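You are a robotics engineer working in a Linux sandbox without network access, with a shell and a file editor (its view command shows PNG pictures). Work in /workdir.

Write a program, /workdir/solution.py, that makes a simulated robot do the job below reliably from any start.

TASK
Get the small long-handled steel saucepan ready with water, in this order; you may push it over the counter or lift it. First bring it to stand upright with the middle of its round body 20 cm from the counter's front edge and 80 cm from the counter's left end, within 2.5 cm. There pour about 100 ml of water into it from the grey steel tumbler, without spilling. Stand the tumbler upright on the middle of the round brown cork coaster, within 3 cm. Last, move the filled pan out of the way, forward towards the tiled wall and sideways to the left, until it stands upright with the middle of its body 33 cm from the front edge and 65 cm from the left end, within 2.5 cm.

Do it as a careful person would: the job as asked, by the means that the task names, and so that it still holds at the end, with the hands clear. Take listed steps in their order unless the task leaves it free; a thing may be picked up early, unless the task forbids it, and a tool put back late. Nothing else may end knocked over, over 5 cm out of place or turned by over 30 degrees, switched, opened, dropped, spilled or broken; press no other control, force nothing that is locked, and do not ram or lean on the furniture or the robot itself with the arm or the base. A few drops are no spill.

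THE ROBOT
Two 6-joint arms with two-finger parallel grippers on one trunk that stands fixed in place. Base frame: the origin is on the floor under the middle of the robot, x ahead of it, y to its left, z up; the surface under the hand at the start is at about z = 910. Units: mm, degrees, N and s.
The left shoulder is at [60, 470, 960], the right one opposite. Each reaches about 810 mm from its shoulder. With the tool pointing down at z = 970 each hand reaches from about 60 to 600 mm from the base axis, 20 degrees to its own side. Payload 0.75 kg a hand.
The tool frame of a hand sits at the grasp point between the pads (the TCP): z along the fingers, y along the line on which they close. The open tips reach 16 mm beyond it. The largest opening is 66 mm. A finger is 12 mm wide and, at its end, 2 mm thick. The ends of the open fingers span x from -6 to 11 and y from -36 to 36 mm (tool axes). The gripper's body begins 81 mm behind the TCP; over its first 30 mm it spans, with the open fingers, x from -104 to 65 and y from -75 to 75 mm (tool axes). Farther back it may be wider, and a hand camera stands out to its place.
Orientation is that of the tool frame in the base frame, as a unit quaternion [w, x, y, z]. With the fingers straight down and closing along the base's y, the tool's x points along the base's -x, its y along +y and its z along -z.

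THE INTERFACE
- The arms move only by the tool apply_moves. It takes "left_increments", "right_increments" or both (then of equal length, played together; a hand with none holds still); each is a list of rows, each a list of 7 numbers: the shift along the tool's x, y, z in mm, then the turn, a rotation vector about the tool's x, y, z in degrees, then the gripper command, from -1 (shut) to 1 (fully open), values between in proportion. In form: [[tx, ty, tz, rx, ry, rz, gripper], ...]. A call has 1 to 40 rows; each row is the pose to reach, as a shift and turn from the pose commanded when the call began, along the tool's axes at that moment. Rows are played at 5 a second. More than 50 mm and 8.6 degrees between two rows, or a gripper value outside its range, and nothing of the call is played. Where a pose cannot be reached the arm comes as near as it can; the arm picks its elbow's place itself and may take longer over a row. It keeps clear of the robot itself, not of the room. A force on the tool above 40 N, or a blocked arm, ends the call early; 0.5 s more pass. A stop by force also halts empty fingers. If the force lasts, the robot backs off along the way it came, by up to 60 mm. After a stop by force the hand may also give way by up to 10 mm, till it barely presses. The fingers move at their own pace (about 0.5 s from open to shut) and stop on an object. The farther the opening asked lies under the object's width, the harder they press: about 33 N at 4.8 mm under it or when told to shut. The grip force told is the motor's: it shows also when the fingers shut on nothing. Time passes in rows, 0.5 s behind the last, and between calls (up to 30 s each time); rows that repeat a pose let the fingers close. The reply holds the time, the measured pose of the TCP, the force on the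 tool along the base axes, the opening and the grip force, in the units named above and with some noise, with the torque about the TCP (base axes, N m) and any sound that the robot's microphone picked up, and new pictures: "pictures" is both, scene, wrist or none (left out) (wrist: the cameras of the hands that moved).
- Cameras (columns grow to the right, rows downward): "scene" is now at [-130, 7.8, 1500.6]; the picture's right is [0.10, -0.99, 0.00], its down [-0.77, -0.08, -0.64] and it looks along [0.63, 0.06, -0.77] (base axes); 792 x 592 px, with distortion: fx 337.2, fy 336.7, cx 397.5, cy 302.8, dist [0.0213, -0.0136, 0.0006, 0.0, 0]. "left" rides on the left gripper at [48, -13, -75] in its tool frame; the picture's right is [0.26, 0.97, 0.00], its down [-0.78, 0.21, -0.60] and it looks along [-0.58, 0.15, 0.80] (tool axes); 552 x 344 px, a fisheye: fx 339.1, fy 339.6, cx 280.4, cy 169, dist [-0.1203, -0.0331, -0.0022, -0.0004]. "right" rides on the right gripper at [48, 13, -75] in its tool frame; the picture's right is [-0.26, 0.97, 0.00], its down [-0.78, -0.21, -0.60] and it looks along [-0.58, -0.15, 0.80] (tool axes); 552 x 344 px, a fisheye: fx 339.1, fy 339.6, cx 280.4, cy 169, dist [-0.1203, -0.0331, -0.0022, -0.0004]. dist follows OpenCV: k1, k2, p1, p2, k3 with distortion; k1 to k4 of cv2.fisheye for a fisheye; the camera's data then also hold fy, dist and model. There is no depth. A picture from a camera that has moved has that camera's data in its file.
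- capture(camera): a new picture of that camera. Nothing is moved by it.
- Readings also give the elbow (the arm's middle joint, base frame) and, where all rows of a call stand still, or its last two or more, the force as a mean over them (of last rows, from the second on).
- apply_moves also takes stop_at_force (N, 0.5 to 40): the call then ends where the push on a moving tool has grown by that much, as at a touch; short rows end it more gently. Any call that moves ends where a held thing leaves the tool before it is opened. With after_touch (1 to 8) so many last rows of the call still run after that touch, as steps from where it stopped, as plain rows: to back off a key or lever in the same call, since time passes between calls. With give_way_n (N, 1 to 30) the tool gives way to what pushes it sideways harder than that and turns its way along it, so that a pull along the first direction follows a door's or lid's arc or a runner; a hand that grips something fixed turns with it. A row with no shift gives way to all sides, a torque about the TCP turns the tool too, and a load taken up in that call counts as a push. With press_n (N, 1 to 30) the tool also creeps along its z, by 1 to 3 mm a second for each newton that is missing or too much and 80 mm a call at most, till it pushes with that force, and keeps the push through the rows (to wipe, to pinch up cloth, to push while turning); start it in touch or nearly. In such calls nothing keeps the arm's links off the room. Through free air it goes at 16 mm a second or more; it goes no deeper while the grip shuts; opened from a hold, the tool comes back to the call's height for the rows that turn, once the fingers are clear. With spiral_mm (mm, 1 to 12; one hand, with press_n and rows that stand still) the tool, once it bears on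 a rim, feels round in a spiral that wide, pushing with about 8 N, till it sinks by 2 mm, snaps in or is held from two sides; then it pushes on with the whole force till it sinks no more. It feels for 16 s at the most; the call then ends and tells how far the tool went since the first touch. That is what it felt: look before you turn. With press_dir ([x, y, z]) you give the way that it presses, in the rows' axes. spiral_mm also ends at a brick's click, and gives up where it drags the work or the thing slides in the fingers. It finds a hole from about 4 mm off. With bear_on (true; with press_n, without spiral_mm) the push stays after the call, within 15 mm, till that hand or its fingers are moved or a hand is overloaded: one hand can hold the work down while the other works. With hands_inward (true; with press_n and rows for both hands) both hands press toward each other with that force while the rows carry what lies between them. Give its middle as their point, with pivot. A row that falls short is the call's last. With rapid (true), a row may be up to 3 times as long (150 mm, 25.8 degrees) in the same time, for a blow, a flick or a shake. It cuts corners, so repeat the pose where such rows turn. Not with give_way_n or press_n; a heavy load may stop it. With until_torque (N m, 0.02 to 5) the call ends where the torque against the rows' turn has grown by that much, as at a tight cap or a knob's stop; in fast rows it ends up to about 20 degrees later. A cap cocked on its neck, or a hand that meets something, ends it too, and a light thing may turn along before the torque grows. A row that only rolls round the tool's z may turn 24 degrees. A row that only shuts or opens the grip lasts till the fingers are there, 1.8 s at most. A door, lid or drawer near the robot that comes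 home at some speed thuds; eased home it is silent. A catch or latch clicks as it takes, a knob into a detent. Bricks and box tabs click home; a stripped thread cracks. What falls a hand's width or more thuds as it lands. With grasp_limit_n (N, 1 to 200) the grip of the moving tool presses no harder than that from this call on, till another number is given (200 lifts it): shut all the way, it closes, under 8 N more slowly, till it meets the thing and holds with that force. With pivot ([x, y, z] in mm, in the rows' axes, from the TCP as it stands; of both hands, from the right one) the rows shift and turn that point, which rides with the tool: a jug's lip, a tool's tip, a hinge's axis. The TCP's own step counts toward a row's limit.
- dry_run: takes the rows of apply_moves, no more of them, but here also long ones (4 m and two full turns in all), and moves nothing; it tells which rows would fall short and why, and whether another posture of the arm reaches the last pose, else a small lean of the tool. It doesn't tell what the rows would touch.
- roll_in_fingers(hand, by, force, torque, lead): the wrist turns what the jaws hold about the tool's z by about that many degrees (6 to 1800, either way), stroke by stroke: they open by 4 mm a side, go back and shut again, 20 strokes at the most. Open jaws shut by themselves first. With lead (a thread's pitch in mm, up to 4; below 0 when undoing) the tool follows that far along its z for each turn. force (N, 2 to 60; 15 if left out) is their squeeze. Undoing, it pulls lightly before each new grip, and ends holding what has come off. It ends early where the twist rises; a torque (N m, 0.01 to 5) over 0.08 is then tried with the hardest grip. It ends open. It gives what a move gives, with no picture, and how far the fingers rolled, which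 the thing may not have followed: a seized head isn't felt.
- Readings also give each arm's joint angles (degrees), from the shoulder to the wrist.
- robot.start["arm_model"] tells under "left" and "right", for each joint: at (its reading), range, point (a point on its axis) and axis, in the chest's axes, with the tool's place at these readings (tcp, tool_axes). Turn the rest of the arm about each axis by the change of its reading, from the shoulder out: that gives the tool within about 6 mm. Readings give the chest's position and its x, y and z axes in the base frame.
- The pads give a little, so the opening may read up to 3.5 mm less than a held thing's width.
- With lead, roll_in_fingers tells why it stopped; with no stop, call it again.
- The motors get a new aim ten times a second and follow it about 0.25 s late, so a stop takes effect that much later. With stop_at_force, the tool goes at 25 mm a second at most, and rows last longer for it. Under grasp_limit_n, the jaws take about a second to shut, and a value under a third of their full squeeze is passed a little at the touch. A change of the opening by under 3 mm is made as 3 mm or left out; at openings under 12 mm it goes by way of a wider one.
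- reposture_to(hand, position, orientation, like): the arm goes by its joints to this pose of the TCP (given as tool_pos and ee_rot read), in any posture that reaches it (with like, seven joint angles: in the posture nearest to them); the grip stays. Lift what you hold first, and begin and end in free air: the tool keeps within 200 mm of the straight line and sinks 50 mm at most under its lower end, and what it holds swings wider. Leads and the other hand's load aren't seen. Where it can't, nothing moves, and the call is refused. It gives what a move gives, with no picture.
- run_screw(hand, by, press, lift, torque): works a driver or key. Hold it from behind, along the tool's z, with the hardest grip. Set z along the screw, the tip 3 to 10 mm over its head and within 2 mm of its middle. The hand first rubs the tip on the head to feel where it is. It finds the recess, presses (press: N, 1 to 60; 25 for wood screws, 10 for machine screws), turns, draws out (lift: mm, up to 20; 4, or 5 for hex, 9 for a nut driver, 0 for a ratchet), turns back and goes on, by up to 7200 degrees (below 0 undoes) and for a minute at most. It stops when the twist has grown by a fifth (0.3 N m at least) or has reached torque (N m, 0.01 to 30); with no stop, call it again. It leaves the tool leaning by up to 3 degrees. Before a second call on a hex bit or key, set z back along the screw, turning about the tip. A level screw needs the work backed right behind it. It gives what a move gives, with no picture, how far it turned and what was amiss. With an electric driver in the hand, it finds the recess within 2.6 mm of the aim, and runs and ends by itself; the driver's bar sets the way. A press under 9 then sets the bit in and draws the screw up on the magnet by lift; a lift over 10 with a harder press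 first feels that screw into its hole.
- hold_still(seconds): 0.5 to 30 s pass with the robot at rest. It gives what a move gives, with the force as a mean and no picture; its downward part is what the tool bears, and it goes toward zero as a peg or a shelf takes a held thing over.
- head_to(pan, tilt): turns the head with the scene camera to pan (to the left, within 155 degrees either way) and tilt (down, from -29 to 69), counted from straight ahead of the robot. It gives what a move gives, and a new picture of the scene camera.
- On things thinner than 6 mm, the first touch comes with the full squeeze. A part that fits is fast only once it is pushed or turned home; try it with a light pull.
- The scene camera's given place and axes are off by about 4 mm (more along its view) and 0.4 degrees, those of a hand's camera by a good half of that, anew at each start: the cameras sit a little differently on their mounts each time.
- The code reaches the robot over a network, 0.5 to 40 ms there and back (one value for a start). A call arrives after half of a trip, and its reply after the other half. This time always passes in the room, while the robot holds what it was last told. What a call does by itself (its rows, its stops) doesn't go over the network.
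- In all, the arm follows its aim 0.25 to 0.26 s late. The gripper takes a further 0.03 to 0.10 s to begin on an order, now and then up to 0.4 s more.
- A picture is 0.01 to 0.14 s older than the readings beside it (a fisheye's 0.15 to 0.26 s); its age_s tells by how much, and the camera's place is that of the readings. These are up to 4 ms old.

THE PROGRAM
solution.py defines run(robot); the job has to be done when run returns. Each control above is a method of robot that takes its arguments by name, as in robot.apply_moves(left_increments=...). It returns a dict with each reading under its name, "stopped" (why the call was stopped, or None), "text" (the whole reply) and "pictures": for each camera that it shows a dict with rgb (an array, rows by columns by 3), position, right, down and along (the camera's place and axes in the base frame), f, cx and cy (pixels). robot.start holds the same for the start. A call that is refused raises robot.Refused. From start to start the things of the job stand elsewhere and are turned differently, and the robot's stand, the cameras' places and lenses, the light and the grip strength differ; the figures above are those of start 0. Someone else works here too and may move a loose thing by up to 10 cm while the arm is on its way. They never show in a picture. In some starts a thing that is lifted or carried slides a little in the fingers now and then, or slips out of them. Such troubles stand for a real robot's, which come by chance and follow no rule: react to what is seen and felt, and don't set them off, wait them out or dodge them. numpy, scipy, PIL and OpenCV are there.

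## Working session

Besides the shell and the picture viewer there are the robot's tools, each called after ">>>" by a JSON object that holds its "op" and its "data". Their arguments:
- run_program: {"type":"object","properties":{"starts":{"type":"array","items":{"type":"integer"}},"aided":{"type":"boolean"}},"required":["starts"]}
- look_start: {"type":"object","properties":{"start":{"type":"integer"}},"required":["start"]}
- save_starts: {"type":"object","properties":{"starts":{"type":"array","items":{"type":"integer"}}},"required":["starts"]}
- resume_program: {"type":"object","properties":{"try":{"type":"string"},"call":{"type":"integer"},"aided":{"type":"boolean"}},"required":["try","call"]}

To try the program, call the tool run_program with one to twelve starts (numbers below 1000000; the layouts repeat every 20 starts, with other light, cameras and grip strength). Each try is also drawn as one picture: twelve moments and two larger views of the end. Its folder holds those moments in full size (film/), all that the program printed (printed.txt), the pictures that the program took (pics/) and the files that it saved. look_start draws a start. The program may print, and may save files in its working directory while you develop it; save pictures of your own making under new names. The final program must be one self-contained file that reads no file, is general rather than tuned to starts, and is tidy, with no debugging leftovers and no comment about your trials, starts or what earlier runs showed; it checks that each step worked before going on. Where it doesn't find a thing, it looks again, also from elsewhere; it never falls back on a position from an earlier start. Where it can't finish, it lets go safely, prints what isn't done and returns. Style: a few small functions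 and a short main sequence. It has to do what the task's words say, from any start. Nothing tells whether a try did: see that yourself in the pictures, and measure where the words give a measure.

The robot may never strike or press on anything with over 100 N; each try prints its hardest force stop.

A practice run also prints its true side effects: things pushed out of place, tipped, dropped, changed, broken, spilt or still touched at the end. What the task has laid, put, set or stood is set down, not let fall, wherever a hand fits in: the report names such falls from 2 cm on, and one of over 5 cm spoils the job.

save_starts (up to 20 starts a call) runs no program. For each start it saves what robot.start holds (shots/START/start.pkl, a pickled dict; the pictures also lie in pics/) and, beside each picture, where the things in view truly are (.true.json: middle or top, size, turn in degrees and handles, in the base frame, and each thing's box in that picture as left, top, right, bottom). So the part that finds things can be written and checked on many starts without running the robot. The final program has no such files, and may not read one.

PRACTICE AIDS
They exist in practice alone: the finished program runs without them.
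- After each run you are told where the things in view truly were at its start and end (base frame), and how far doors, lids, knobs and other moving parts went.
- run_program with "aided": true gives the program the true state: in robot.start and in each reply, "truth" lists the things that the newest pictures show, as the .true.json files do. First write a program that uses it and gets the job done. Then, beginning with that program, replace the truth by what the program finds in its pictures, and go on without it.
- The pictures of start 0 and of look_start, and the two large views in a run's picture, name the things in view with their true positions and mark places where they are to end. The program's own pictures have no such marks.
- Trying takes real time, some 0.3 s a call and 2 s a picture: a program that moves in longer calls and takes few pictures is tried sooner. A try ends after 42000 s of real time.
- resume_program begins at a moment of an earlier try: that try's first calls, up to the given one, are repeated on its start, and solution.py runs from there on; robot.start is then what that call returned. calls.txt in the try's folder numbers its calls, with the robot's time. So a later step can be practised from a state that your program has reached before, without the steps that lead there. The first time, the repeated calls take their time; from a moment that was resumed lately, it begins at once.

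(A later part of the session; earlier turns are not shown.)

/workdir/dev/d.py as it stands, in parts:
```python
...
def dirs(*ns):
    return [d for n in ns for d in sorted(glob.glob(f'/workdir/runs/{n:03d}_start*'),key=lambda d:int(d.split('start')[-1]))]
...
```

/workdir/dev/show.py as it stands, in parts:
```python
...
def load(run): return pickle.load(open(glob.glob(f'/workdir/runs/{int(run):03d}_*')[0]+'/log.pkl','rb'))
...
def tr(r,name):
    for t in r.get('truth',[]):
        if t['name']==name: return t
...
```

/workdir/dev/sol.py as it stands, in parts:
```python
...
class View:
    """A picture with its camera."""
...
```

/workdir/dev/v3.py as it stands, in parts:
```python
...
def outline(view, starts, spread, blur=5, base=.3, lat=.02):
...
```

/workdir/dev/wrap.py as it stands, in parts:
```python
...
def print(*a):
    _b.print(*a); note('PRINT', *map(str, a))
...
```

```bash
cd /workdir/dev; for f in d.py ev.py seat3.py ih.py ih2.py g2.py g5.py inhand2.py; do echo "=== $f"; cat $f; done; ls ../runs | tail -30
```

```text
=== d.py
import pickle,glob,numpy as np,cv2
from show import sheet,label,dots,tr,project,save
import sol as S
np.set_printoptions(precision=1,suppress=True,linewidth=220)
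def calls(d):
    return [l for l in pickle.load(open(d+'/log.pkl','rb')) if l[0]!='note']
def dirs(*ns):
    return [d for n in ns for d in sorted(glob.glob(f'/workdir/runs/{n:03d}_start*'),key=lambda d:int(d.split('start')[-1]))]
def gauges(d):
    L=calls(d); out=[]
    for i,(n,k,r) in enumerate(L):
        if n=='capture' and k['camera']=='left' and L[i-1][0]=='hold_still':
            h=L[i-1][2]; q=h['right_ee_rot']
            out.append((r['pictures']['left'],np.array(h['right_tool_pos']),tr(r,'steel tumbler')))
    return out
def scenes(d):
    "levelled scene views with truth"
    L=calls(d); M=None; last=None
    for i,(n,k,r) in enumerate(L):
        if 'left_tool_pos' in r: last=r
        if n=='head_to' and M is None:
            v=S.View(r['pictures']['scene']); M=v.mount_error()
        if M is not None and 'scene' in (r.get('pictures') or {}):
            v=S.View(r['pictures']['scene']); v.axes=M@v.axes
            yield i,v,r,last
def truepan(r):
    t=tr(r,'milk pan'); c=np.array(t['centre'])-74.5*S.heading(t['yaw'])-3*S.heading(t['yaw']-90); c[2]=910; return c,t['yaw'],t['tilt']
def truecorner(d):
    c=np.array(tr(calls(d)[0][2],'granite counter')['top']); return c+[-390,950,0]
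=== ev.py
"summary of tries from out.txt (aided tries give true errors)"
import sys,re,glob,json,numpy as np
np.set_printoptions(precision=0,suppress=True,linewidth=220)
LAY={0:(280,850),1:(230,900),2:(230,800),3:(230,800),4:(230,900),5:(280,850),6:(280,750),7:(280,950),8:(230,800),9:(230,700),10:(280,750),11:(230,700),12:(230,800),13:(330,700),14:(230,700),15:(230,850),16:(230,700),17:(230,950),18:(280,950),19:(330,700)}
def vec(l,k):
    m=re.search(r' '+k+r'=(\[[^\]]*\])',l); return np.array(json.loads(m.group(1)),float) if m else None
def summary(d):
    s=int(d.split('start')[-1]); f,l=LAY[s%20]; T=open(d+'/out.txt').read().splitlines()
    cl={}; o=[]; P=C=M=None; pour=[]; g=[]; tl=[]; F=0; ev=[]; corner=None; lean=[]
    for i,x in enumerate(T):
        m=re.match(r'   ## (s[pi]\w+) (.*) ([-\d.]+)$',x)
        if m:
            cl.setdefault(m.group(1)[5:].strip('_'),[]).append(float(m.group(3)))
            if m.group(1)=='spot_corner': corner=np.array(m.group(2).strip('[]').split(),float)[:2]-[f,l]
        for k in 'PTM':
            v=vec(x,k)
            if v is not None:
                if k=='P':P=v
                if k=='T':C=v
                if k=='M':M=v
        m=re.search(r' F=(\d+)',x); F=max(F,int(m.group(1))) if m else F
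        if '<tip' in x: tl.append(round(float(x.split()[-1])))
        if '>gauge' in x and P is not None: pour.append(P[:2]-[f+200,l-800])
        if '<gauge' in x:
            g.append(round(float(x.split()[-1]))); m=re.search(r'T=\S+ t(\d+)',T[i-2]); lean.append(m and int(m.group(1)))
        if 'STOP' in x or '!!' in x: ev.append(x[:4]+x[x.find('STOP' if 'STOP' in x else '!!'):][:70])
        if 'Trouble' in x or 'Error' in x or 'Not done' in x: ev.append(x.replace('   ## PRINT ',''))
    o=f'{s:3d} corner {corner}'
    if P is not None: o+=f' pan1 {pour and pour[-1]} pan2 {P[:2]-[f+330,l-650]} cup {(C-M)[:2]} lean {lean}'
    o+=f' ml {g} = {g and g[0]-g[-1]} tilt {tl} F{F} '+' '.join(f'{k[:3]}{min(v):.2f}' for k,v in cl.items())
    print(o)
    for e in ev[:8]: print('       ',e)
for n in sys.argv[1:]:
    for d in sorted(glob.glob(f'/workdir/runs/{int(n):03d}_start*'),key=lambda d:int(d.split('start')[-1])): summary(d)
=== seat3.py
import sys
from d import *
from ih import inhands
from seat import handview
from multiprocessing import Pool
import v3
def draw(view,f):
    im=view.rgb.astype(np.uint8).copy()
    for u,v in view.pixels(np.hstack(v3.curves(view,f[None]))[0]): cv2.circle(im,(int(round(u)),int(round(v))),2,(255,0,0),-1)
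    return im
def one(a):
    name,(i,p,r,t)=a; v,F=handview(p,r); f,sc=v3.outline(v,[[-6,0,z,0,0] for z in(-38,-24,-8,10,26)],[8,1.5,4,.2,.02])
    ax=F.apply(S.unit(np.r_[f[3:],1])); tilt=np.degrees(np.arccos(ax[2]))
    rel=F.inv().apply(np.array(t['centre'])-r['right_tool_pos'])
    print(name,i,'op',r['right_opening'],'fit',f[:3],np.degrees(np.arctan(f[3:])),f'sc {sc:.2f} tilt {tilt:.0f} true',t['tilt'],rel.round(),'<<<' if abs(tilt-t['tilt'])>5 else '',flush=True)
    return label(cv2.resize(draw(v,f),None,fx=.57,fy=.57,interpolation=cv2.INTER_AREA),f'{name} {i} {tilt:.0f}/{t["tilt"]} {sc:.2f}')
if __name__=='__main__':
    J=[(d.split('start')[-1],h) for d in dirs(*map(int,sys.argv[1:])) for h in inhands(d)]
    ims=Pool(2).map(one,J); sheet(ims[::2],5,g=.6)
=== ih.py
import sys
from d import *
def inhands(d):
    L=calls(d); last=None; out=[]
    for i,(n,k,r) in enumerate(L):
        if 'right_tool_pos' in r: last=r
        if n=='capture' and k['camera']=='right' and last['right_opening']<65: out.append((i,r['pictures']['right'],last,tr(r,'steel tumbler')))
    return out
if __name__=='__main__':
    ims=[]
    for a in sys.argv[1:]:
        n,s=a.split(':'); H=inhands(f'/workdir/runs/{int(n):03d}_start{s}')
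        for i,p,r,t in [H[j] for j in np.unique(np.linspace(0,len(H)-1,8).astype(int))]: ims.append(label(cv2.resize(p['rgb'],None,fx=.72,fy=.72,interpolation=cv2.INTER_AREA),f"{s} #{i} t={r['time_s']:.0f} op {r['right_opening']} tilt {t and t['tilt']}"))
    sheet(ims,4,g=.6)
=== ih2.py
import sys
from d import *
from scipy.spatial.transform import Rotation as R
for d in dirs(*map(int,sys.argv[1:])):
    L=calls(d); last=None; out=[]; prev=None
    for i,(n,k,r) in enumerate(L):
        if 'right_tool_pos' in r: last=r
        t=tr(r,'steel tumbler')
        if t and last['right_opening']<65 and n in('capture','head_to'):
            T=R.from_quat(np.roll(last['right_ee_rot'],-1)); F=T*S.aim(0,S.CUP_PITCH).inv(); ax=F.apply([0,0,1])
            rel=F.inv().apply(np.array(t['centre'])-last['right_tool_pos'])
            key=(last['right_opening'],t['tilt']-np.degrees(np.arccos(ax[2])))
            if prev is None or abs(key[0]-prev[0])>.4 or (abs(key[1]-prev[1])>3 and ax[2]>.99):
                out.append(f"{last['time_s']:.0f}s op{key[0]} t{t['tilt']}/{np.degrees(np.arccos(ax[2])):.0f} {rel.round().astype(int).tolist()}".replace(', ',',')); prev=key
    print(d.split('/')[-1][1:].replace('_start',':'),' | '.join(out))
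=== g2.py
import sys,os
from d import *
from multiprocessing import Pool
def fit(view,middle):
    def edges(tries, width):
        rim, out, _ = S.on_tumbler(view, middle, tries, S.CUP_H, S.CUP_R, np.arange(0., 360, 7.5))
        neck, far, axis = S.on_tumbler(view, middle, tries, S.CUP_NECK + .5, 32.8, np.linspace(100, 260, 24))
        return view.step(view.rgb, rim, -out * width), view.step(view.rgb, neck, (axis + far) * width * .7)
    return S.search(edges, (14, 14, 10, .06, .06), 6)
def unwrap(view,middle,f,heights=np.arange(-10,92,.5),arc=np.arange(110.,251,1.)):
    lines=np.vstack([S.on_tumbler(view,middle,f[None],h,S.wall(h)-.3,arc)[0] for h in heights])
    return np.nan_to_num(view.sample(view.rgb,lines))
def one(a):
    p,mid,t,name=a; v=S.View(p); f,sc=fit(v,mid); return dict(p=p,mid=mid,t=t,name=name,f=f,sc=sc)
if __name__=='__main__':
    jobs=[]
    for d in dirs(*map(int,sys.argv[1:])):
        try: G=gauges(d)
        except Exception as e: continue
        for k,(p,mid,t) in enumerate(G[:9]): jobs.append((p,mid,t,d.split('/')[-1].replace('_start',':')[1:]+f'.{k}'))
    R=Pool().map(one,jobs); pickle.dump(R,open('/tmp/gauges.pkl','wb')); print(len(R))
=== g5.py
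from g2 import *
import v3
def one(r):
    v=S.View(r['p']); f,s=v3.rim(v,r['mid']); r=dict(r); r['F']=f; r['S']=s; return r
if __name__=='__main__':
    R=pickle.load(open('/tmp/gauges.pkl','rb')); R=Pool(2).map(one,R); pickle.dump(R,open('/tmp/gauges2.pkl','wb'))
    for r in R:
        if abs(r['S']-r['sc'])>.02 or r['S']<.66: print(r['name'],r['t']['tilt'],f"{r['sc']:.2f} -> {r['S']:.2f}",r['F'][:3]-r['mid'],np.degrees(np.arctan(r['F'][3:])))
=== inhand2.py
import sys
from d import *
from scipy.spatial.transform import Rotation as R
for d in dirs(*map(int,sys.argv[1:])):
    L=pickle.load(open(d+'/log.pkl','rb')); out=[]; op=None; tag=''
    for n,k,r in L:
        if n=='note':
            if str(k[0]).startswith('>') and k[0][1:] in('gauge','tip','set_down','take_handle'): out.append(k[0][1:4].upper())
            continue
        if 'right_opening' in r:
            o=r['right_opening']
            if o<64.5 and (op is None or abs(o-op)>.25):
                out.append(f"{o}@{r['time_s']:.0f}"+('' if 'right_increments' in k else 's')); op=o
    print(d.split('/')[-1][1:].replace('_start',':'),' '.join(out))
013_start19
013_start2
013_start4
013_start9
014_start1
014_start10
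014_start12
014_start13
014_start14
014_start3
014_start6
014_start7
015_start104
015_start126
015_start147
015_start169
015_start20
015_start25
015_start28
015_start35
015_start38
015_start41
015_start62
015_start83
016_start147
016_start169
016_start28
016_start41
016_start62
016_start83
```

```bash
cd /workdir/dev; python ev.py 16 2>&1 | cut -c1-260 | head -60
```

```text
 28 corner [-5.  5.] pan1 [-4.  9.] pan2 [-134. -141.] cup [-142. -245.] lean [15] ml [172] = 0 tilt [60] F26 cor2.55 tum1.65 out1.41 pan1.80 han1.45 lev0.32
        Trouble: can't see the water in the tumbler
        Trouble: can't see the water in the tumbler
        Trouble: can't see the water in the tumbler
        Trouble: can't see the water in the tumbler
        Trouble: can't see the water in the tumbler
        Trouble: can't see the water in the tumbler
        Trouble: can't see the water in the tumbler
        Trouble: can't see the water in the tumbler
 41 corner [-0.  3.] pan1 [-5.  8.] pan2 [0. 2.] cup [ 3. -7.] lean [9, 8] ml [129, 16] = 113 tilt [70] F25 cor2.46 tum1.69 out1.41 pan1.71 han1.82 lev1.32 coa1.83
 62 corner [5. 3.] pan1 [-2.  4.] pan2 [-4.  2.] cup [ 4. -3.] lean [25, 17, 17] ml [141, 58, 38] = 103 tilt [67, 72] F25 cor2.49 tum1.64 out1.38 pan1.72 han1.91 lev1.36 coa1.79
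        Trouble: the right hand doesn't feel the counter where it should be
 83 corner [-1.  6.] pan1 [-7.  3.] pan2 [-4.  3.] cup [6. 2.] lean [6, 10, 11] ml [158, 88, 54] = 104 tilt [63, 70] F26 cor2.57 tum1.54 out1.37 pan1.82 han1.92 lev0.69 coa1.79
147 corner [ 7. -8.] pan1 [  2. -12.] pan2 [ 0. -6.] cup [ -2. -17.] lean [8, 10, 9] ml [155, 84, 44] = 111 tilt [63, 70] F27 cor2.18 tum1.51 out1.56 pan1.53 han1.83 lev0.91 coa1.75
169 corner [-2. -0.] pan1 [0. 5.] pan2 [-4.  6.] cup [-12. -14.] lean [8, 9, 11] ml [124, 43, 27] = 97 tilt [72, 79] F27 cor2.39 tum1.78 out1.54 pan1.79 han1.77 lev0.33 coa1.61
         83 !!left hand out of reach, approached as far as the arm can: row 5 (row
         84 !!left hand out of reach, approached as far as the arm can: row 3 (row
         85 !!left hand out of reach, approached as far as the arm can: row 4 (row
         86 !!left hand out of reach, approached as far as the arm can: row 3 (row
        Trouble: can't see the water in the tumbler
        Trouble: can't see the water in the tumbler
```

```bash
cd /workdir/dev; python ih2.py 16 | cut -c1-900; python inhand2.py 16 15 | cut -c1-400; cat ../runs/016_start62/out.txt | cut -c1-170 | head -130
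```

```text
16:28 25s op58.8 t0/0 [-5,-18,12] | 30s op58.5 t5/0 [-2,-12,19] | 35s op58.2 t15/3 [-1,-13,20] | 119s op58.0 t24/0 [-5,-8,15] | 172s op57.8 t29/2 [-6,-13,18] | 183s op57.1 t31/2 [-12,-8,19] | 209s op56.7 t39/2 [-15,-13,23] | 316s op56.1 t38/2 [-16,-13,25]
16:41 25s op58.2 t0/0 [-1,-17,20] | 36s op56.7 t4/3 [3,-5,17] | 72s op56.7 t6/0 [3,-5,16] | 84s op55.9 t10/2 [-10,-15,15] | 131s op54.1 t5/1 [1,-5,29] | 136s op53.0 t3/0 [-4,-10,38]
16:62 24s op58.6 t0/0 [5,0,13] | 27s op61.1 t25/2 [-16,2,-19] | 106s op60.3 t68/67 [-11,-5,-17] | 121s op60.3 t17/0 [-12,-1,-18] | 162s op59.0 t11/2 [-6,3,-9] | 184s op58.0 t6/4 [-3,3,2] | 185s op56.7 t7/4 [-2,3,11] | 188s op55.6 t8/5 [0,2,20] | 192s op54.6 t5/2 [-3,2,21] | 199s op54.6 t2/3 [-1,3,23] | 204s op54.6 t4/1 [-2,2,22]
16:83 24s op57.4 t0/0 [-3,-6,14] | 32s op56.4 t3/2 [-5,-1,12] | 86s op55.5 t6/1 [-12,-5,15] | 118s op54.6 t13/3 [-15,-6,16]
16:147 23s op58.4 t0/0 [15,16,11] | 27s op63.2 t10/2 [3,10,-32] | 33s op63.2 t5/2 [3,13,-31] | 69s op63.2 t7/1 [1,12,-31] | 81s op61.2 t10/2 [-3,-1,-26] | 95s op59.6 t19/19 [-4,3,-15] | 118s op59.3 t10/1 [-6,-1,-20] | 163s op59.3 t8/3 [-2,13,-18] | 165s op59.3 t10/0 [-2,11,-17] | 186s op57.3 t0/2 [0,17,-1]
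16:169 22s op58.8 t0/0 [3,1,9] | 26s op62.1 t9/2 [-5,1,-23] | 112s op61.2 t9/2 [-10,-3,-19] | 142s op60.3 t9/2 [-14,-3,-16] | 168s op59.4 t14/1 [-14,2,-15] | 202s op58.2 t14/2 [-19,2,-11] | 212s op57.0 t11/1 [-23,-2,-4] | 237s op56.4 t10/2 [-22,2,-4] | 257s op52.5 t1/3 [-24,3,19]
16:28 58.8@25 58.5@30 58.2@35 TAK GAU TIP GAU GAU 57.8@172 GAU 57.1@183 56.7@209 GAU GAU GAU 56.1@316 GAU GAU SET
16:41 58.2@25 56.7@36 TAK GAU 55.9@84 TIP 55.6@107s GAU 54.1@131 53.0@136 SET TAK
16:62 58.6@24 61.1@27 TAK GAU TIP 60.3@106 GAU TIP GAU 59.0@162 58.6@168 SET 58.0@184 56.7@185 55.6@188 54.6@192 SET TAK
16:83 57.4@24 56.4@32 TAK GAU 56.1@83 55.5@86 TIP 55.2@95 GAU 54.6@118 TIP GAU SET TAK
16:147 58.4@23 63.2@27 TAK GAU 61.2@81 TIP 59.6@95 59.3@104 GAU TIP GAU SET 57.3@186 57.0@189 TAK
16:169 58.8@22 62.1@26 TAK GAU TIP 61.8@101 GAU 61.2@112 TIP 60.9@136 GAU 60.3@142 59.4@168 GAU 58.2@202 GAU 57.0@212 56.7@229s 56.4@237s SET 56.1@253 52.5@257 TAK
15:20 60.2@24 59.9@27 TAK GAU 59.1@80 TIP 57.5@102 GAU 57.0@112 54.5@128 SET 54.8@152 TAK
15:25 58.8@24 TAK GAU 58.5@84 TIP 57.4@114 GAU 57.1@119 SET TAK
15:28 58.9@26 62.4@29 TAK TAK GAU TIP GAU 61.6@140 TIP GAU 60.9@184 SET 60.6@199 58.8@202 56.4@204 56.1@205 55.4@207 55.0@208 54.5@209 53.2@210 52.6@214 51.9@226 SET TAK
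15:35 58.0@24 TAK GAU 57.5@92 TIP 57.1@112 56.7@117 GAU GAU TIP GAU TIP GAU GAU TIP GAU GAU GAU GAU GAU GAU SET
15:38 58.8@24 TAK GAU TIP GAU TIP 58.5@141s GAU TIP GAU SET TAK
15:41 57.9@24 TAK GAU 56.2@81 TIP 55.9@102 GAU SET TAK
15:62 58.4@24 TAK GAU TIP 57.5@95 55.9@113 GAU TIP 54.6@128 GAU 54.0@148 TIP GAU 52.9@177 52.5@208 SET TAK
15:83 57.0@24 56.4@33 TAK GAU 55.8@82 TIP 55.2@106 GAU 54.6@117 TIP 53.9@126 GAU 53.0@146 SET 53.3@183 TAK
15:104 59.2@23 TAK GAU TIP GAU TIP GAU TIP 58.9@161s GAU SET TAK
15:126 59.2@24 TAK GAU TIP GAU 58.8@121s TIP GAU SET TAK
15:147 58.7@23 TAK 58.4@69 GAU 58.0@82 TIP 57.7@103 GAU 57.0@127 SET TAK
15:169 58.5@23 60.6@26 TAK TAK GAU TIP GAU TIP GAU 60.0@160 59.4@178 58.2@184 SET 54.3@198 54.0@201 TAK
  1 apply t=3 l n=13 p=[264,472,1168] q=[-1,-25,93,1,112,-1] F=15 op=65.9
  2 apply t=4 r n=4 p=[264,-470,1168] q=[0,-25,94,0,112,0] F=13 op=65.9
  3 head_ P=[369,218,959] y90 t0 T=[358,-249,957] t0 M=[640,-165,913]
  4 head_ P=[369,218,959] y90 t0 T=[358,-249,957] t0 M=[640,-165,913]
   ## spot_corner [234.9 802.9 910. ] 2.49
   ## >take_tumbler
  5 head_ P=[369,218,959] y90 t0 T=[358,-249,957] t0 M=[640,-165,913]
   ## spot_tumbler [ 360.  -250.9  910. ] 1.83
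  6 apply t=12 r n=18 p=[301,-310,1100] q=[15,-47,140,47,38,-57] F=7 op=65.9
  7 head_ P=[369,218,959] y90 t0 T=[358,-249,957] t0 M=[640,-165,913]
   ## spot_tumbler [ 359.8 -250.8  910. ] 1.81
  8 apply t=15 r n=8 p=[305,-309,964] q=[15,-31,161,105,28,-123] F=6 op=65.9
  9 head_ P=[369,218,959] y90 t0 T=[358,-249,957] t0 M=[640,-165,913]
   ## spot_tumbler [ 360.1 -250.8  910. ] 1.79
 10 captu right P=[369,218,959] y90 t0 T=[358,-249,957] t0 M=[640,-165,913]
   ## sight_outline [ 357.7 -256.7  944.3] 1.46
 11 apply t=18 r n=5 p=[315,-301,942] q=[17,-23,161,121,30,-139] F=6 op=65.9
 12 apply t=20 r n=5 p=[332,-282,942] q=[22,-18,157,128,28,-143] F=13 op=65.9
 13 captu right P=[369,218,959] y90 t0 T=[358,-249,957] t0 M=[640,-165,913]
   ## sight_outline [ 356.9 -255.3  943.5] 1.38
 14 apply t=22 r n=6 p=[357,-255,944] q=[26,-11,151,137,27,-150] F=13 op=65.9
 15 apply t=24 r n=6 p=[358,-255,944] q=[26,-11,150,138,27,-151] F=9 op=58.6
 16 captu right P=[369,218,959] y90 t0 T=[361,-251,957] t0 M=[640,-165,913]
 17 apply t=27 r n=14 p=[360,-254,1082] q=[26,-28,132,47,24,-55] F=12 op=61.1
 18 captu right P=[369,218,959] y90 t0 T=[347,-265,1063] t25 M=[640,-165,913]
 19 apply t=28 r n=4 p=[358,-254,1095] q=[26,-30,132,47,25,-55] F=10 op=61.1
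 20 apply t=31 r n=13 p=[437,-470,1102] q=[-10,-28,130,50,25,-56] F=15 op=61.1
   ## >slide_pan (200.0, 800.0)
 21 head_ P=[369,218,959] y90 t0 T=[421,-469,1083] t23 M=[640,-165,913]
   ## spot_pan [373.6 216.9 910. ] 1.85
   ## >take_handle [373.6 216.9 910. ]
 22 head_ P=[369,218,959] y90 t0 T=[421,-469,1083] t23 M=[640,-165,913]
   ## spot_handle 90.0 1.91
 23 apply t=38 l n=22 p=[368,407,1087] q=[-4,-10,99,25,92,-93] F=15 op=65.9
 24 head_ P=[369,218,959] y90 t0 T=[422,-470,1084] t23 M=[640,-165,913]
   ## spot_pan [373.5 216.8 910. ] 1.84
 25 apply t=41 l n=4 p=[376,380,1036] q=[1,-8,107,25,80,-93] F=8 op=65.9
 26 apply t=42 l n=4 p=[374,379,1031] q=[1,-8,108,26,80,-94] F=7 op=65.9
 27 head_ P=[369,218,959] y90 t0 T=[422,-470,1084] t23 M=[640,-165,913]
   ## spot_pan [373.5 216.9 910. ] 1.84
 28 apply t=45 l n=4 p=[374,369,1007] q=[3,-7,112,26,75,-94] F=7 op=65.9
 29 head_ P=[369,218,959] y90 t0 T=[422,-470,1084] t23 M=[640,-165,913]
   ## spot_pan [373.5 216.9 910. ] 1.84
 30 apply t=47 l n=4 p=[373,358,981] q=[5,-5,115,27,70,-94] F=7 op=65.9
 31 apply t=49 l n=6 p=[374,357,980] q=[5,-5,115,27,70,-94] F=8 op=24.4
   ## <take_handle 89.99957574240766
 32 head_ P=[369,218,959] y89 t0 T=[422,-470,1084] t23 M=[640,-165,913]
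   ## spot_pan [373.7 217.  910. ] 1.85
 33 apply t=52 l n=7 p=[368,313,975] q=[14,-6,117,26,63,-79] F=15 op=24.4
 34 apply t=54 l n=8 p=[358,267,975] q=[23,-6,118,24,56,-63] F=13 op=22.5
 35 apply t=56 l n=8 p=[352,219,986] q=[34,-6,116,18,50,-42] F=15 op=25.0
 36 apply t=59 l n=8 p=[351,166,982] q=[43,-1,110,9,47,-21] F=16 op=24.8
 37 apply t=61 l n=8 p=[349,111,981] q=[51,6,102,0,47,0] F=17 op=24.8
 38 head_ P=[424,9,960] y128 t1 T=[423,-470,1084] t23 M=[640,-165,913]
   ## spot_pan [430.    7.8 910. ] 1.97
 39 apply t=63 l n=4 p=[352,106,981] q=[51,7,100,0,47,0] F=18 op=24.8
 40 head_ P=[428,3,960] y128 t0 T=[423,-470,1084] t23 M=[640,-165,913]
   ## spot_pan [433.6   2.5 910. ] 1.99
   ## <slide_pan False
 41 apply t=66 l n=6 p=[353,105,982] q=[51,7,100,0,47,0] F=15 op=65.9
 42 apply t=69 l n=12 p=[328,136,1068] q=[51,-2,95,0,64,0] F=9 op=65.9
 43 apply t=73 l n=14 p=[260,474,1171] q=[-4,-26,94,2,112,-3] F=11 op=65.9
 44 apply t=74 r n=4 p=[440,-470,1100] q=[-9,-28,130,48,24,-54] F=7 op=61.1
 45 captu right P=[428,4,959] y128 t0 T=[424,-469,1081] t23 M=[640,-165,913]
   ## >slide_pan (200.0, 800.0)
 46 head_ P=[428,4,959] y128 t0 T=[424,-469,1080] t23 M=[640,-165,913]
   ## spot_pan [432.9   2.8 910. ] 1.95
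   ## <slide_pan True
 47 apply t=76 r n=4 p=[440,-470,1095] q=[-8,-27,130,45,23,-52] F=4 op=61.1
   ## >slide_pan (200.0, 800.0)
 48 head_ P=[428,4,959] y128 t0 T=[424,-469,1075] t24 M=[640,-165,913]
   ## spot_pan [432.9   2.8 910. ] 1.95
   ## <slide_pan True
 49 head_ P=[428,4,959] y128 t0 T=[424,-469,1075] t24 M=[640,-165,913]
   ## spot_pan [432.9   2.9 910. ] 1.95
   ## >gauge
 50 apply t=86 r n=35 p=[238,164,1082] q=[74,26,68,-1,25,1] F=25 op=61.1
 51 apply t=88 r n=4 p=[235,166,1086] q=[75,26,68,1,25,-1] F=19 op=61.1
 52 apply t=91 l n=15 p=[203,220,1250] q=[61,-5,57,-1,122,0] F=23 op=65.9
 53 hold_ t=93 r n=0 p=[235,167,1088] q=[75,26,67,1,25,-1] F=12 op=61.1
 54 captu left P=[428,4,959] y128 t0 T=[231,149,1067] t25 M=[640,-165,913]
   ## sight_level 56.0 1.37
   ## <gauge 140.96085713520853
   ## >tip [432.9   2.9 910. ] 66.99268889177593
 55 apply t=97 r n=18 p=[481,-47,1086] q=[50,13,96,-100,14,89] F=15 op=60.9
 56 apply t=98 r n=4 p=[481,-52,1078] q=[49,13,99,-114,15,102] F=15 op=60.9
 57 head_ P=[428,4,959] y128 t0 T=[481,-64,1060] t16 M=[640,-165,913]
   ## spot_pan [433.   3. 910.] 1.87
 58 apply t=106 r n=32 p=[480,-55,1073] q=[50,13,101,-124,18,58] F=5 op=60.3
 59 captu right P=[428,4,959] y128 t0 T=[490,-73,1071] t68 M=[640,-165,913]
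 60 hold_ t=108 r n=0 p=[480,-56,1072] q=[50,13,101,-124,18,58] F=4 op=60.3
 61 apply t=112 r n=13 p=[481,-52,1076] q=[50,13,97,-101,15,88] F=8 op=60.3
 62 apply t=113 r n=4 p=[482,-49,1084] q=[50,13,96,-101,14,89] F=8 op=60.3
   ## <tip 67.20635398634509
   ## >gauge
 63 apply t=117 r n=18 p=[233,161,1115] q=[75,24,68,-4,25,3] F=25 op=60.3
 64 apply t=118 r n=4 p=[232,166,1096] q=[75,25,68,0,25,0] F=18 op=60.3
 65 apply t=120 l n=4 p=[202,219,1260] q=[60,-4,53,0,125,0] F=24 op=65.9
 66 hold_ t=121 r n=0 p=[233,166,1097] q=[75,26,68,0,25,0] F=15 op=60.3
 67 captu left P=[428,4,959] y128 t0 T=[231,154,1079] t17 M=[640,-165,913]
   ## sight_level 25.9 1.37
   ## <gauge 58.16355366711205
   ## >tip [432.9   2.9 910. ] 71.38927744149379
 68 apply t=126 r n=18 p=[485,-47,1078] q=[49,14,96,-103,14,91] F=9 op=60.3
 69 apply t=127 r n=4 p=[482,-52,1072] q=[50,14,98,-112,16,101] F=20 op=60.3
 70 head_ P=[428,4,959] y128 t0 T=[483,-61,1058] t15 M=[640,-165,913]
   ## spot_pan [433.2   2.9 910. ] 1.72
 71 apply t=135 r n=32 p=[479,-53,1067] q=[50,13,101,-124,17,52] F=9 op=60.1
 72 captu right P=[428,4,959] y128 t0 T=[489,-71,1067] t73 M=[640,-165,913]
 73 hold_ t=137 r n=0 p=[479,-54,1066] q=[50,13,101,-123,17,51] F=5 op=60.1
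 74 apply t=141 r n=15 p=[481,-50,1077] q=[50,13,97,-101,14,89] F=9 op=60.1
 75 apply t=142 r n=4 p=[481,-53,1095] q=[50,12,96,-100,14,88] F=8 op=60.1
   ## <tip 71.74682099253792
   ## >gauge
 76 apply t=146 r n=18 p=[233,160,1116] q=[75,23,68,-3,24,1] F=24 op=60.1
 77 apply t=148 r n=4 p=[232,166,1097] q=[75,26,67,-1,26,1] F=24 op=60.1
 78 apply t=149 l n=4 p=[202,218,1260] q=[60,-3,52,0,125,0] F=6 op=65.9
 79 hold_ t=150 r n=0 p=[232,167,1097] q=[75,26,67,-1,26,1] F=19 op=60.1
 80 captu left P=[428,4,959] y128 t0 T=[230,154,1080] t17 M=[640,-165,913]
   ## sight_level 18.1 1.36
   ## <gauge 38.00249978361254
 81 apply t=154 l n=15 p=[262,470,1167] q=[-1,-25,94,1,112,-1] F=15 op=65.9
 82 apply t=162 r n=35 p=[439,-468,1085] q=[-9,-27,131,50,24,-57] F=11 op=59.0
 83 captu right P=[428,4,959] y128 t0 T=[432,-466,1076] t11 M=[640,-165,913]
 84 apply t=163 r n=4 p=[441,-472,1090] q=[-9,-27,130,46,24,-53] F=9 op=59.0
   ## >stand_tumbler
 85 head_ P=[428,4,959] y128 t0 T=[434,-470,1081] t11 M=[640,-165,913]
   ## spot_coaster [ 645.3 -167.3  916. ] 2.08
 86 apply t=168 r n=15 p=[561,-241,1105] q=[17,6,94,47,28,-56] F=18 op=58.6
 87 captu right P=[428,4,959] y128 t0 T=[556,-243,1099] t8 M=[640,-165,913]
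```

```bash
cd /workdir/dev; python ih.py 16:28 16:62 16:83
```

```text
(no output)
```

View /tmp/a.png

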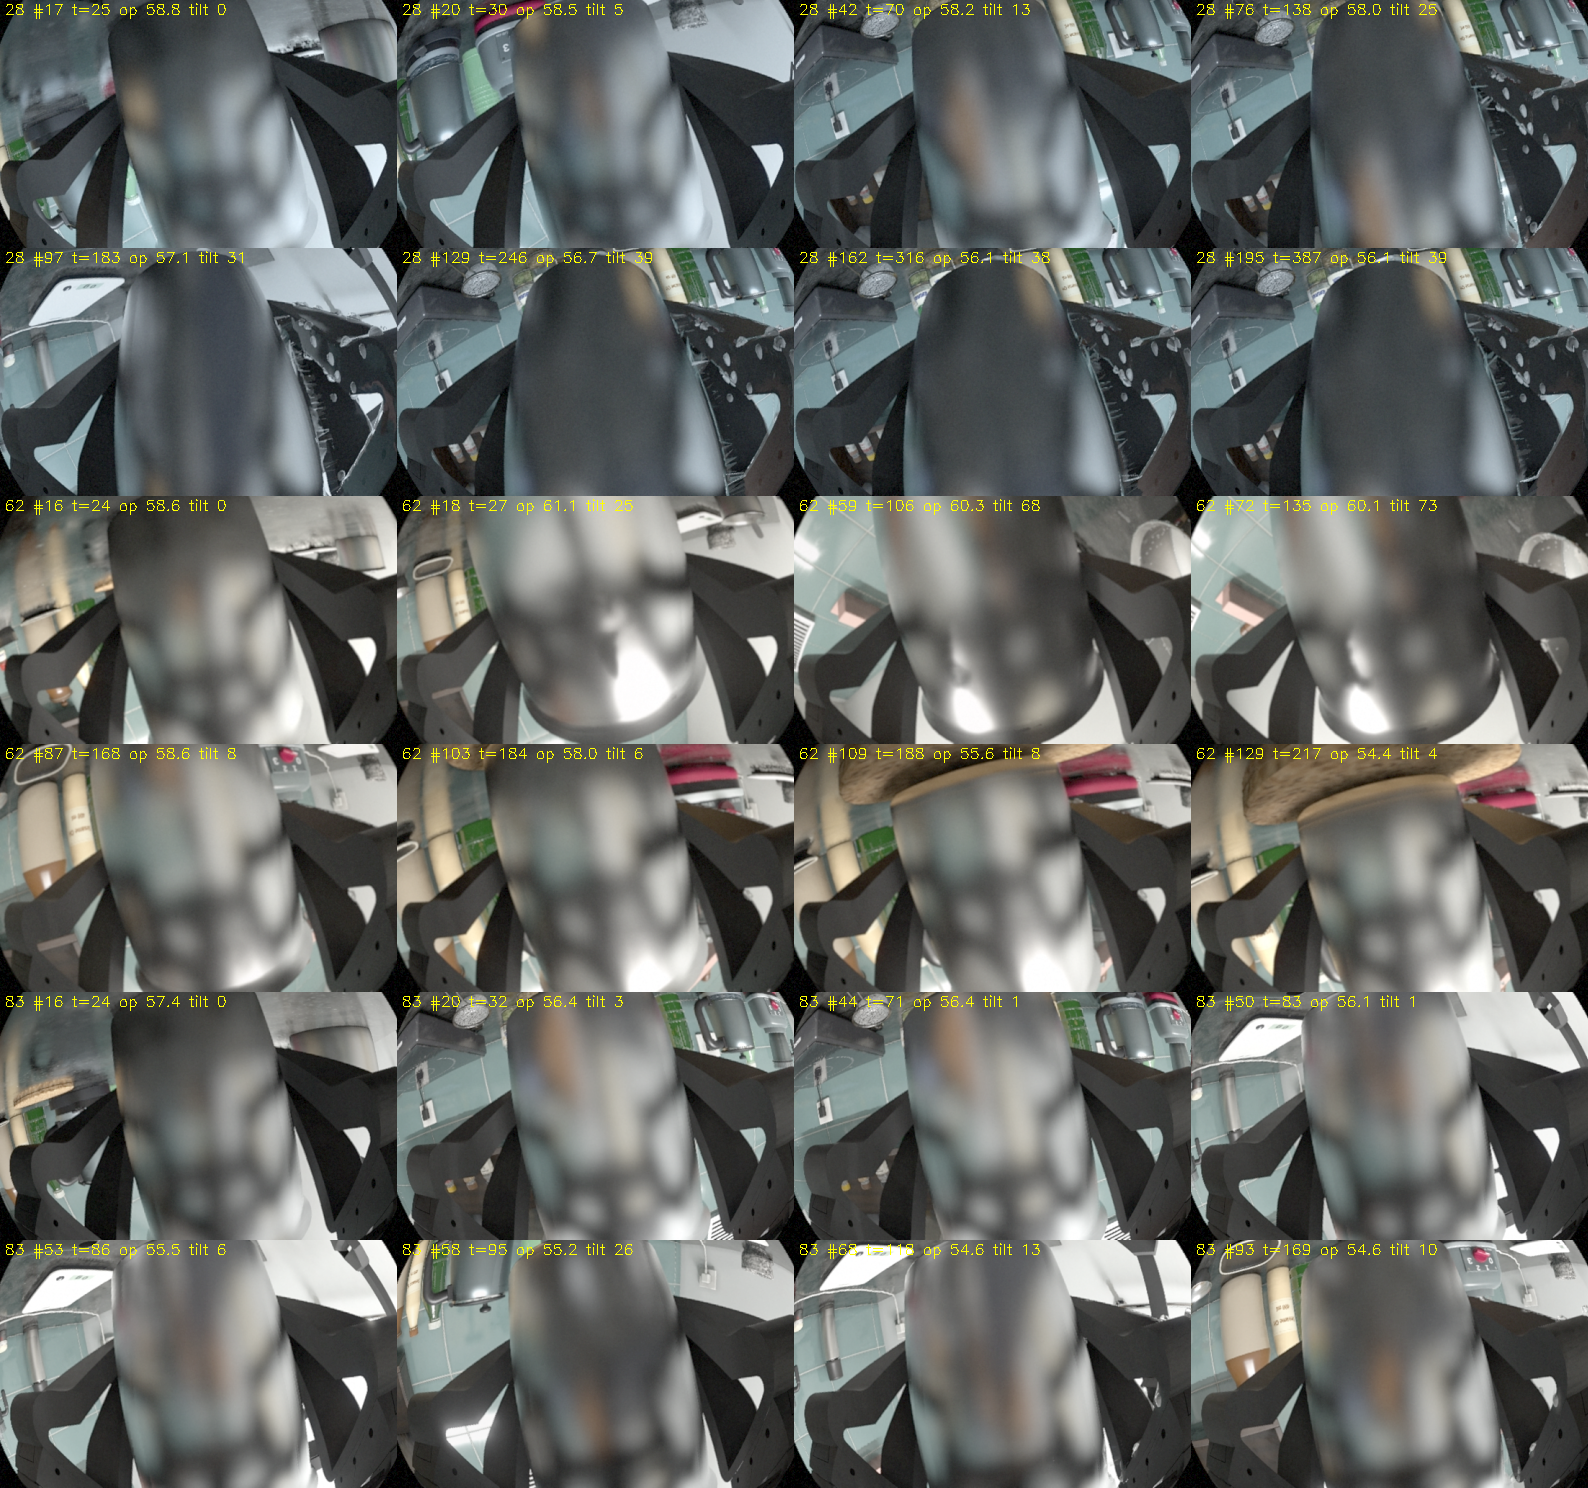

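```bash
cd /workdir/dev; cp sol.py sol_v2.py; cat > o1.py <<'E'
import sys,time
from d import *
import v3, sol_v2 as O
from multiprocessing import Pool
def approaches(d):
    L=pickle.load(open(d+'/log.pkl','rb')); out=[]; place=None; last=None; mid=None
    for i,(n,k,r) in enumerate(L):
        if n=='note' and k[0]=='spot_tumbler' and place is None: place=np.array(k[1]); mid=place+40*S.UP
        if n=='note' and k[0]=='>take_tumbler': place=None
        if n=='note' and k[0]=='sight_outline':
            out.append((d.split('/')[-1][1:].replace('_start',':'),L[i-1][2]['pictures']['right'],mid,np.array(k[1]),k[2],tr(L[i-1][2],'steel tumbler'))); mid=np.array(k[1])
    return out
def one(a):
    name,p,mid,old,osc,t=a; v=O.View(p); t0=time.time()
    f,sc=v3.outline(v,[np.r_[mid+[0,0,z],0,0] for z in(-8,8)],np.array([12,12,6,.04,.04]),blur=8)
    return name,f[:3]-old,np.degrees(f[3:]),sc,osc,mid-old,time.time()-t0
if __name__=='__main__':
    J=[a for d in dirs(13,14,15,16) for a in approaches(d)]
    print(len(J))
    for r in Pool(2).map(one,J): print(f'{r[0]:7s} d {r[1]} lean {r[2]} sc {r[3]:.2f} old {r[4]:.2f} start {r[5]}', '<<<' if np.abs(r[1]).max()>4 else '')
E
python o1.py 2>&1 | tail -75
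```

```text
Traceback (most recent call last):
  File "/workdir/dev/o1.py", line 18, in <module>
    J=[a for d in dirs(13,14,15,16) for a in approaches(d)]
                                             ~~~~~~~~~~^^^
  File "/workdir/dev/o1.py", line 6, in approaches
    L=pickle.load(open(d+'/log.pkl','rb')); out=[]; place=None; last=None; mid=None
EOFError: Ran out of input
```

```bash
cd /workdir/dev; ls -la ../runs/01[3-6]*/log.pkl | awk '{print $5,$9}' | awk '$1<1000'; sed -i "s|    L=pickle.load(open(d+'/log.pkl','rb')); out=\[\]; place|    if __import__('os').path.getsize(d+'/log.pkl')<1000: return []\n    L=pickle.load(open(d+'/log.pkl','rb')); out=[]; place|" o1.py; python o1.py 2>&1 | tail -75; df -h /workdir | tail -1
```

```text
Traceback (most recent call last):
  File "/workdir/dev/o1.py", line 19, in <module>
    J=[a for d in dirs(13,14,15,16) for a in approaches(d)]
                                             ~~~~~~~~~~^^^
  File "/workdir/dev/o1.py", line 7, in approaches
    L=pickle.load(open(d+'/log.pkl','rb')); out=[]; place=None; last=None; mid=None
EOFError: Ran out of input
/dev/vda        252G  5.3G   76G   7% /
```

```bash
cd /workdir/dev; for f in ../runs/01[3-6]*/log.pkl; do python -c "
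import pickle,sys
try: pickle.load(open('$f','rb'))
except Exception as e: print('$f',e)"; done; ls -la ../runs/01[3-6]*/log.pkl | awk '{print $5,$9}' | sort -n | tail -4
```

```text
../runs/013_start12/log.pkl Ran out of input
../runs/013_start17/log.pkl Ran out of input
../runs/013_start4/log.pkl Ran out of input
63578555 ../runs/016_start62/log.pkl
69469096 ../runs/016_start28/log.pkl
70695595 ../runs/016_start169/log.pkl
71841550 ../runs/015_start35/log.pkl
```

```bash
cd /workdir/dev; sed -i 's/dirs(13,14,15,16)/dirs(14,15,16)/' o1.py; python o1.py 2>&1 | tail -75
```

```text
52
14:1    d [-0.3 -0.   0.4] lean [1.8 1.4] sc 0.23 old 1.39 start [14.1 -4.3 13.2] 
14:1    d [0.5 0.9 0.3] lean [1.4 1.6] sc 0.24 old 1.46 start [ 1.8 -0.8 -1.7] 
14:3    d [0.8 0.9 0.3] lean [ 1.4 -0.5] sc 0.30 old 1.56 start [ 6.  -1.4  7.2] 
14:3    d [0.6 0.6 0.1] lean [ 1.9 -0.3] sc 0.36 old 1.42 start [-0.1 -1.  -0.8] 
14:6    d [0.5 0.7 0.4] lean [0.2 0.3] sc 0.26 old 1.42 start [4.9 6.7 6.1] 
14:6    d [0.7 0.5 0.3] lean [0.2 0.6] sc 0.36 old 1.49 start [ 1.  -1.6  0.4] 
14:7    d [0.9 0.7 0.8] lean [-1.2 -1.5] sc 0.29 old 1.61 start [ 3.  23.7  3.3] 
14:7    d [0.8 0.7 0.4] lean [-0.4 -0.9] sc 0.31 old 1.58 start [-0.6 -1.8 -0.5] 
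14:10   d [-9.4 -2.8 -4.5] lean [ 2.9 -1.2] sc 0.17 old 1.11 start [  7.6 -15.8   5.9] <<<
14:10   d [ 0.8  0.4 -0. ] lean [ 3.5 -0.8] sc 0.25 old 1.51 start [11.   1.3  3.6] 
14:12   d [0.8 0.6 0.7] lean [-0.8 -4.3] sc 0.31 old 1.62 start [-6.2 20.6 -3.7] 
14:12   d [1.1 0.5 0.5] lean [ 0.9 -3.6] sc 0.40 old 1.59 start [-0.8 -2.7 -1.1] 
14:13   d [0.7 0.6 0.4] lean [ 0.3 -1. ] sc 0.27 old 1.50 start [-1.9 -0.4  0.1] 
14:13   d [0.8 0.6 0.5] lean [-0.1 -1.3] sc 0.37 old 1.43 start [-0.1 -0.1  1.3] 
14:14   d [ 1.   0.9 -0.3] lean [ 0.8 -2.9] sc 0.28 old 1.54 start [-12.1  16.9  -4.3] 
14:14   d [0.6 0.8 0.4] lean [ 0.6 -4.3] sc 0.38 old 1.43 start [-1.  -1.1  0.5] 
15:20   d [ 1.   0.9 -0.2] lean [ 2.9 -0.9] sc 0.28 old 1.54 start [-4.8  4.1  1.6] 
15:20   d [0.6 1.  0.4] lean [ 1.8 -1.9] sc 0.36 old 1.44 start [-0.3 -1.   0.2] 
15:25   d [0.9 0.4 0.2] lean [ 1.1 -0.7] sc 0.23 old 1.47 start [14.   3.4  7.1] 
15:25   d [ 0.5  0.2 -0.1] lean [2.1 0.2] sc 0.32 old 1.58 start [ 0.4 -2.3  0.3] 
15:28   d [0.7 1.  0.5] lean [-2.8  0.8] sc 0.23 old 1.45 start [ 13.  -16.4   6.8] 
15:28   d [0.5 0.5 0.5] lean [-2.1  1.3] sc 0.25 old 1.44 start [-3.9 -1.5 -3.3] 
15:35   d [0.3 0.7 0.2] lean [ 0.9 -0.7] sc 0.27 old 1.63 start [ 6.1 -0.9  5.6] 
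15:35   d [0.6 0.5 0.5] lean [ 0.7 -0.8] sc 0.32 old 1.52 start [-1.6 -0.1 -1.1] 
15:38   d [-0.1  0.   1.2] lean [-4.  -0.1] sc 0.24 old 1.57 start [5.7 0.9 7.5] 
15:38   d [0.7 0.5 0.1] lean [-2.   2.4] sc 0.30 old 1.47 start [ 0.1 -1.3 -1.3] 
15:41   d [-0.3 -0.6  0.2] lean [ 0.4 -0. ] sc 0.29 old 1.52 start [11.  -5.9 14.4] 
15:41   d [0.2 0.2 0.3] lean [1.4 2. ] sc 0.33 old 1.50 start [ 1.3 -1.8 -1.2] 
15:62   d [1.4 0.9 0.3] lean [-0.2  0.2] sc 0.26 old 1.46 start [2.1 5.5 5.9] 
15:62   d [0.8 0.8 0.3] lean [-0.4  0.5] sc 0.28 old 1.40 start [ 0.8 -1.4  0.6] 
15:83   d [0.5 0.6 0.6] lean [ 1.8 -0.3] sc 0.26 old 1.58 start [ 0.  -6.1  8.3] 
15:83   d [0.5 0.4 0.2] lean [ 1.8 -0.4] sc 0.32 old 1.35 start [ 0.1 -1.4 -1.6] 
15:104  d [3.  1.7 1.2] lean [ 0.5 -1.3] sc 0.22 old 1.21 start [-4.4 10.8  3.3] 
15:104  d [0.5 0.4 0.4] lean [ 1.4 -0.3] sc 0.25 old 1.46 start [-2.7 -2.3 -0.8] 
15:126  d [ 1.1  0.8 -0.1] lean [-0.5  0.1] sc 0.24 old 1.46 start [4.  2.9 5. ] 
15:126  d [1.1 0.8 0.4] lean [-0.2  0.4] sc 0.29 old 1.45 start [ 0.4 -1.9  0.6] 
15:147  d [0.9 0.6 0.9] lean [-1.9 -1.8] sc 0.27 old 1.58 start [-0.6 26.9  2.3] 
15:147  d [0.9 0.5 0.4] lean [ 0.4 -0.7] sc 0.27 old 1.54 start [-1.3 -2.1  0.2] 
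15:169  d [ 1.5  0.8 -0.1] lean [ 0.1 -1.1] sc 0.29 old 1.59 start [-0.9  1.6  1.7] 
15:169  d [0.6 0.4 0.5] lean [ 0.5 -0.8] sc 0.37 old 1.57 start [-0.8 -1.5  0.7] 
16:28   d [0.  0.4 0.5] lean [-2.4  1.3] sc 0.25 old 1.47 start [ 11.7 -16.3   7. ] 
16:28   d [0.4 0.7 0.8] lean [-2.4  1.2] sc 0.26 old 1.41 start [-3.3 -0.8 -3.2] 
16:41   d [-0.   0.1  0.4] lean [0.9 0.9] sc 0.28 old 1.58 start [11.9 -6.  15.3] 
16:41   d [0.4 1.1 0.2] lean [1.  1.4] sc 0.32 old 1.41 start [ 1.1 -2.2 -2.3] 
16:62   d [0.9 0.7 0.6] lean [-1.7 -0.8] sc 0.26 old 1.46 start [2.3 5.8 5.7] 
16:62   d [0.7 0.7 0.4] lean [-0.5  0.7] sc 0.27 old 1.38 start [ 0.8 -1.4  0.8] 
16:83   d [0.7 0.8 0.7] lean [ 1.8 -0.4] sc 0.26 old 1.58 start [ 0.4 -5.8  8.3] 
16:83   d [0.6 0.5 0.3] lean [ 2.4 -0. ] sc 0.32 old 1.37 start [ 0.  -1.1 -1.2] 
16:147  d [0.8 0.6 0.6] lean [-1.5 -1.5] sc 0.28 old 1.61 start [-0.1 26.8  2.9] 
16:147  d [0.8 0.4 0.4] lean [-0.  -0.6] sc 0.30 old 1.56 start [-1.6 -1.5 -0.2] 
16:169  d [ 1.7  1.1 -0.2] lean [ 0.2 -0.7] sc 0.28 old 1.54 start [-1.5  1.9  1.6] 
16:169  d [1.1 0.2 0.4] lean [-0.  -0.9] sc 0.37 old 1.55 start [-0.3 -1.8  0.5] 
```

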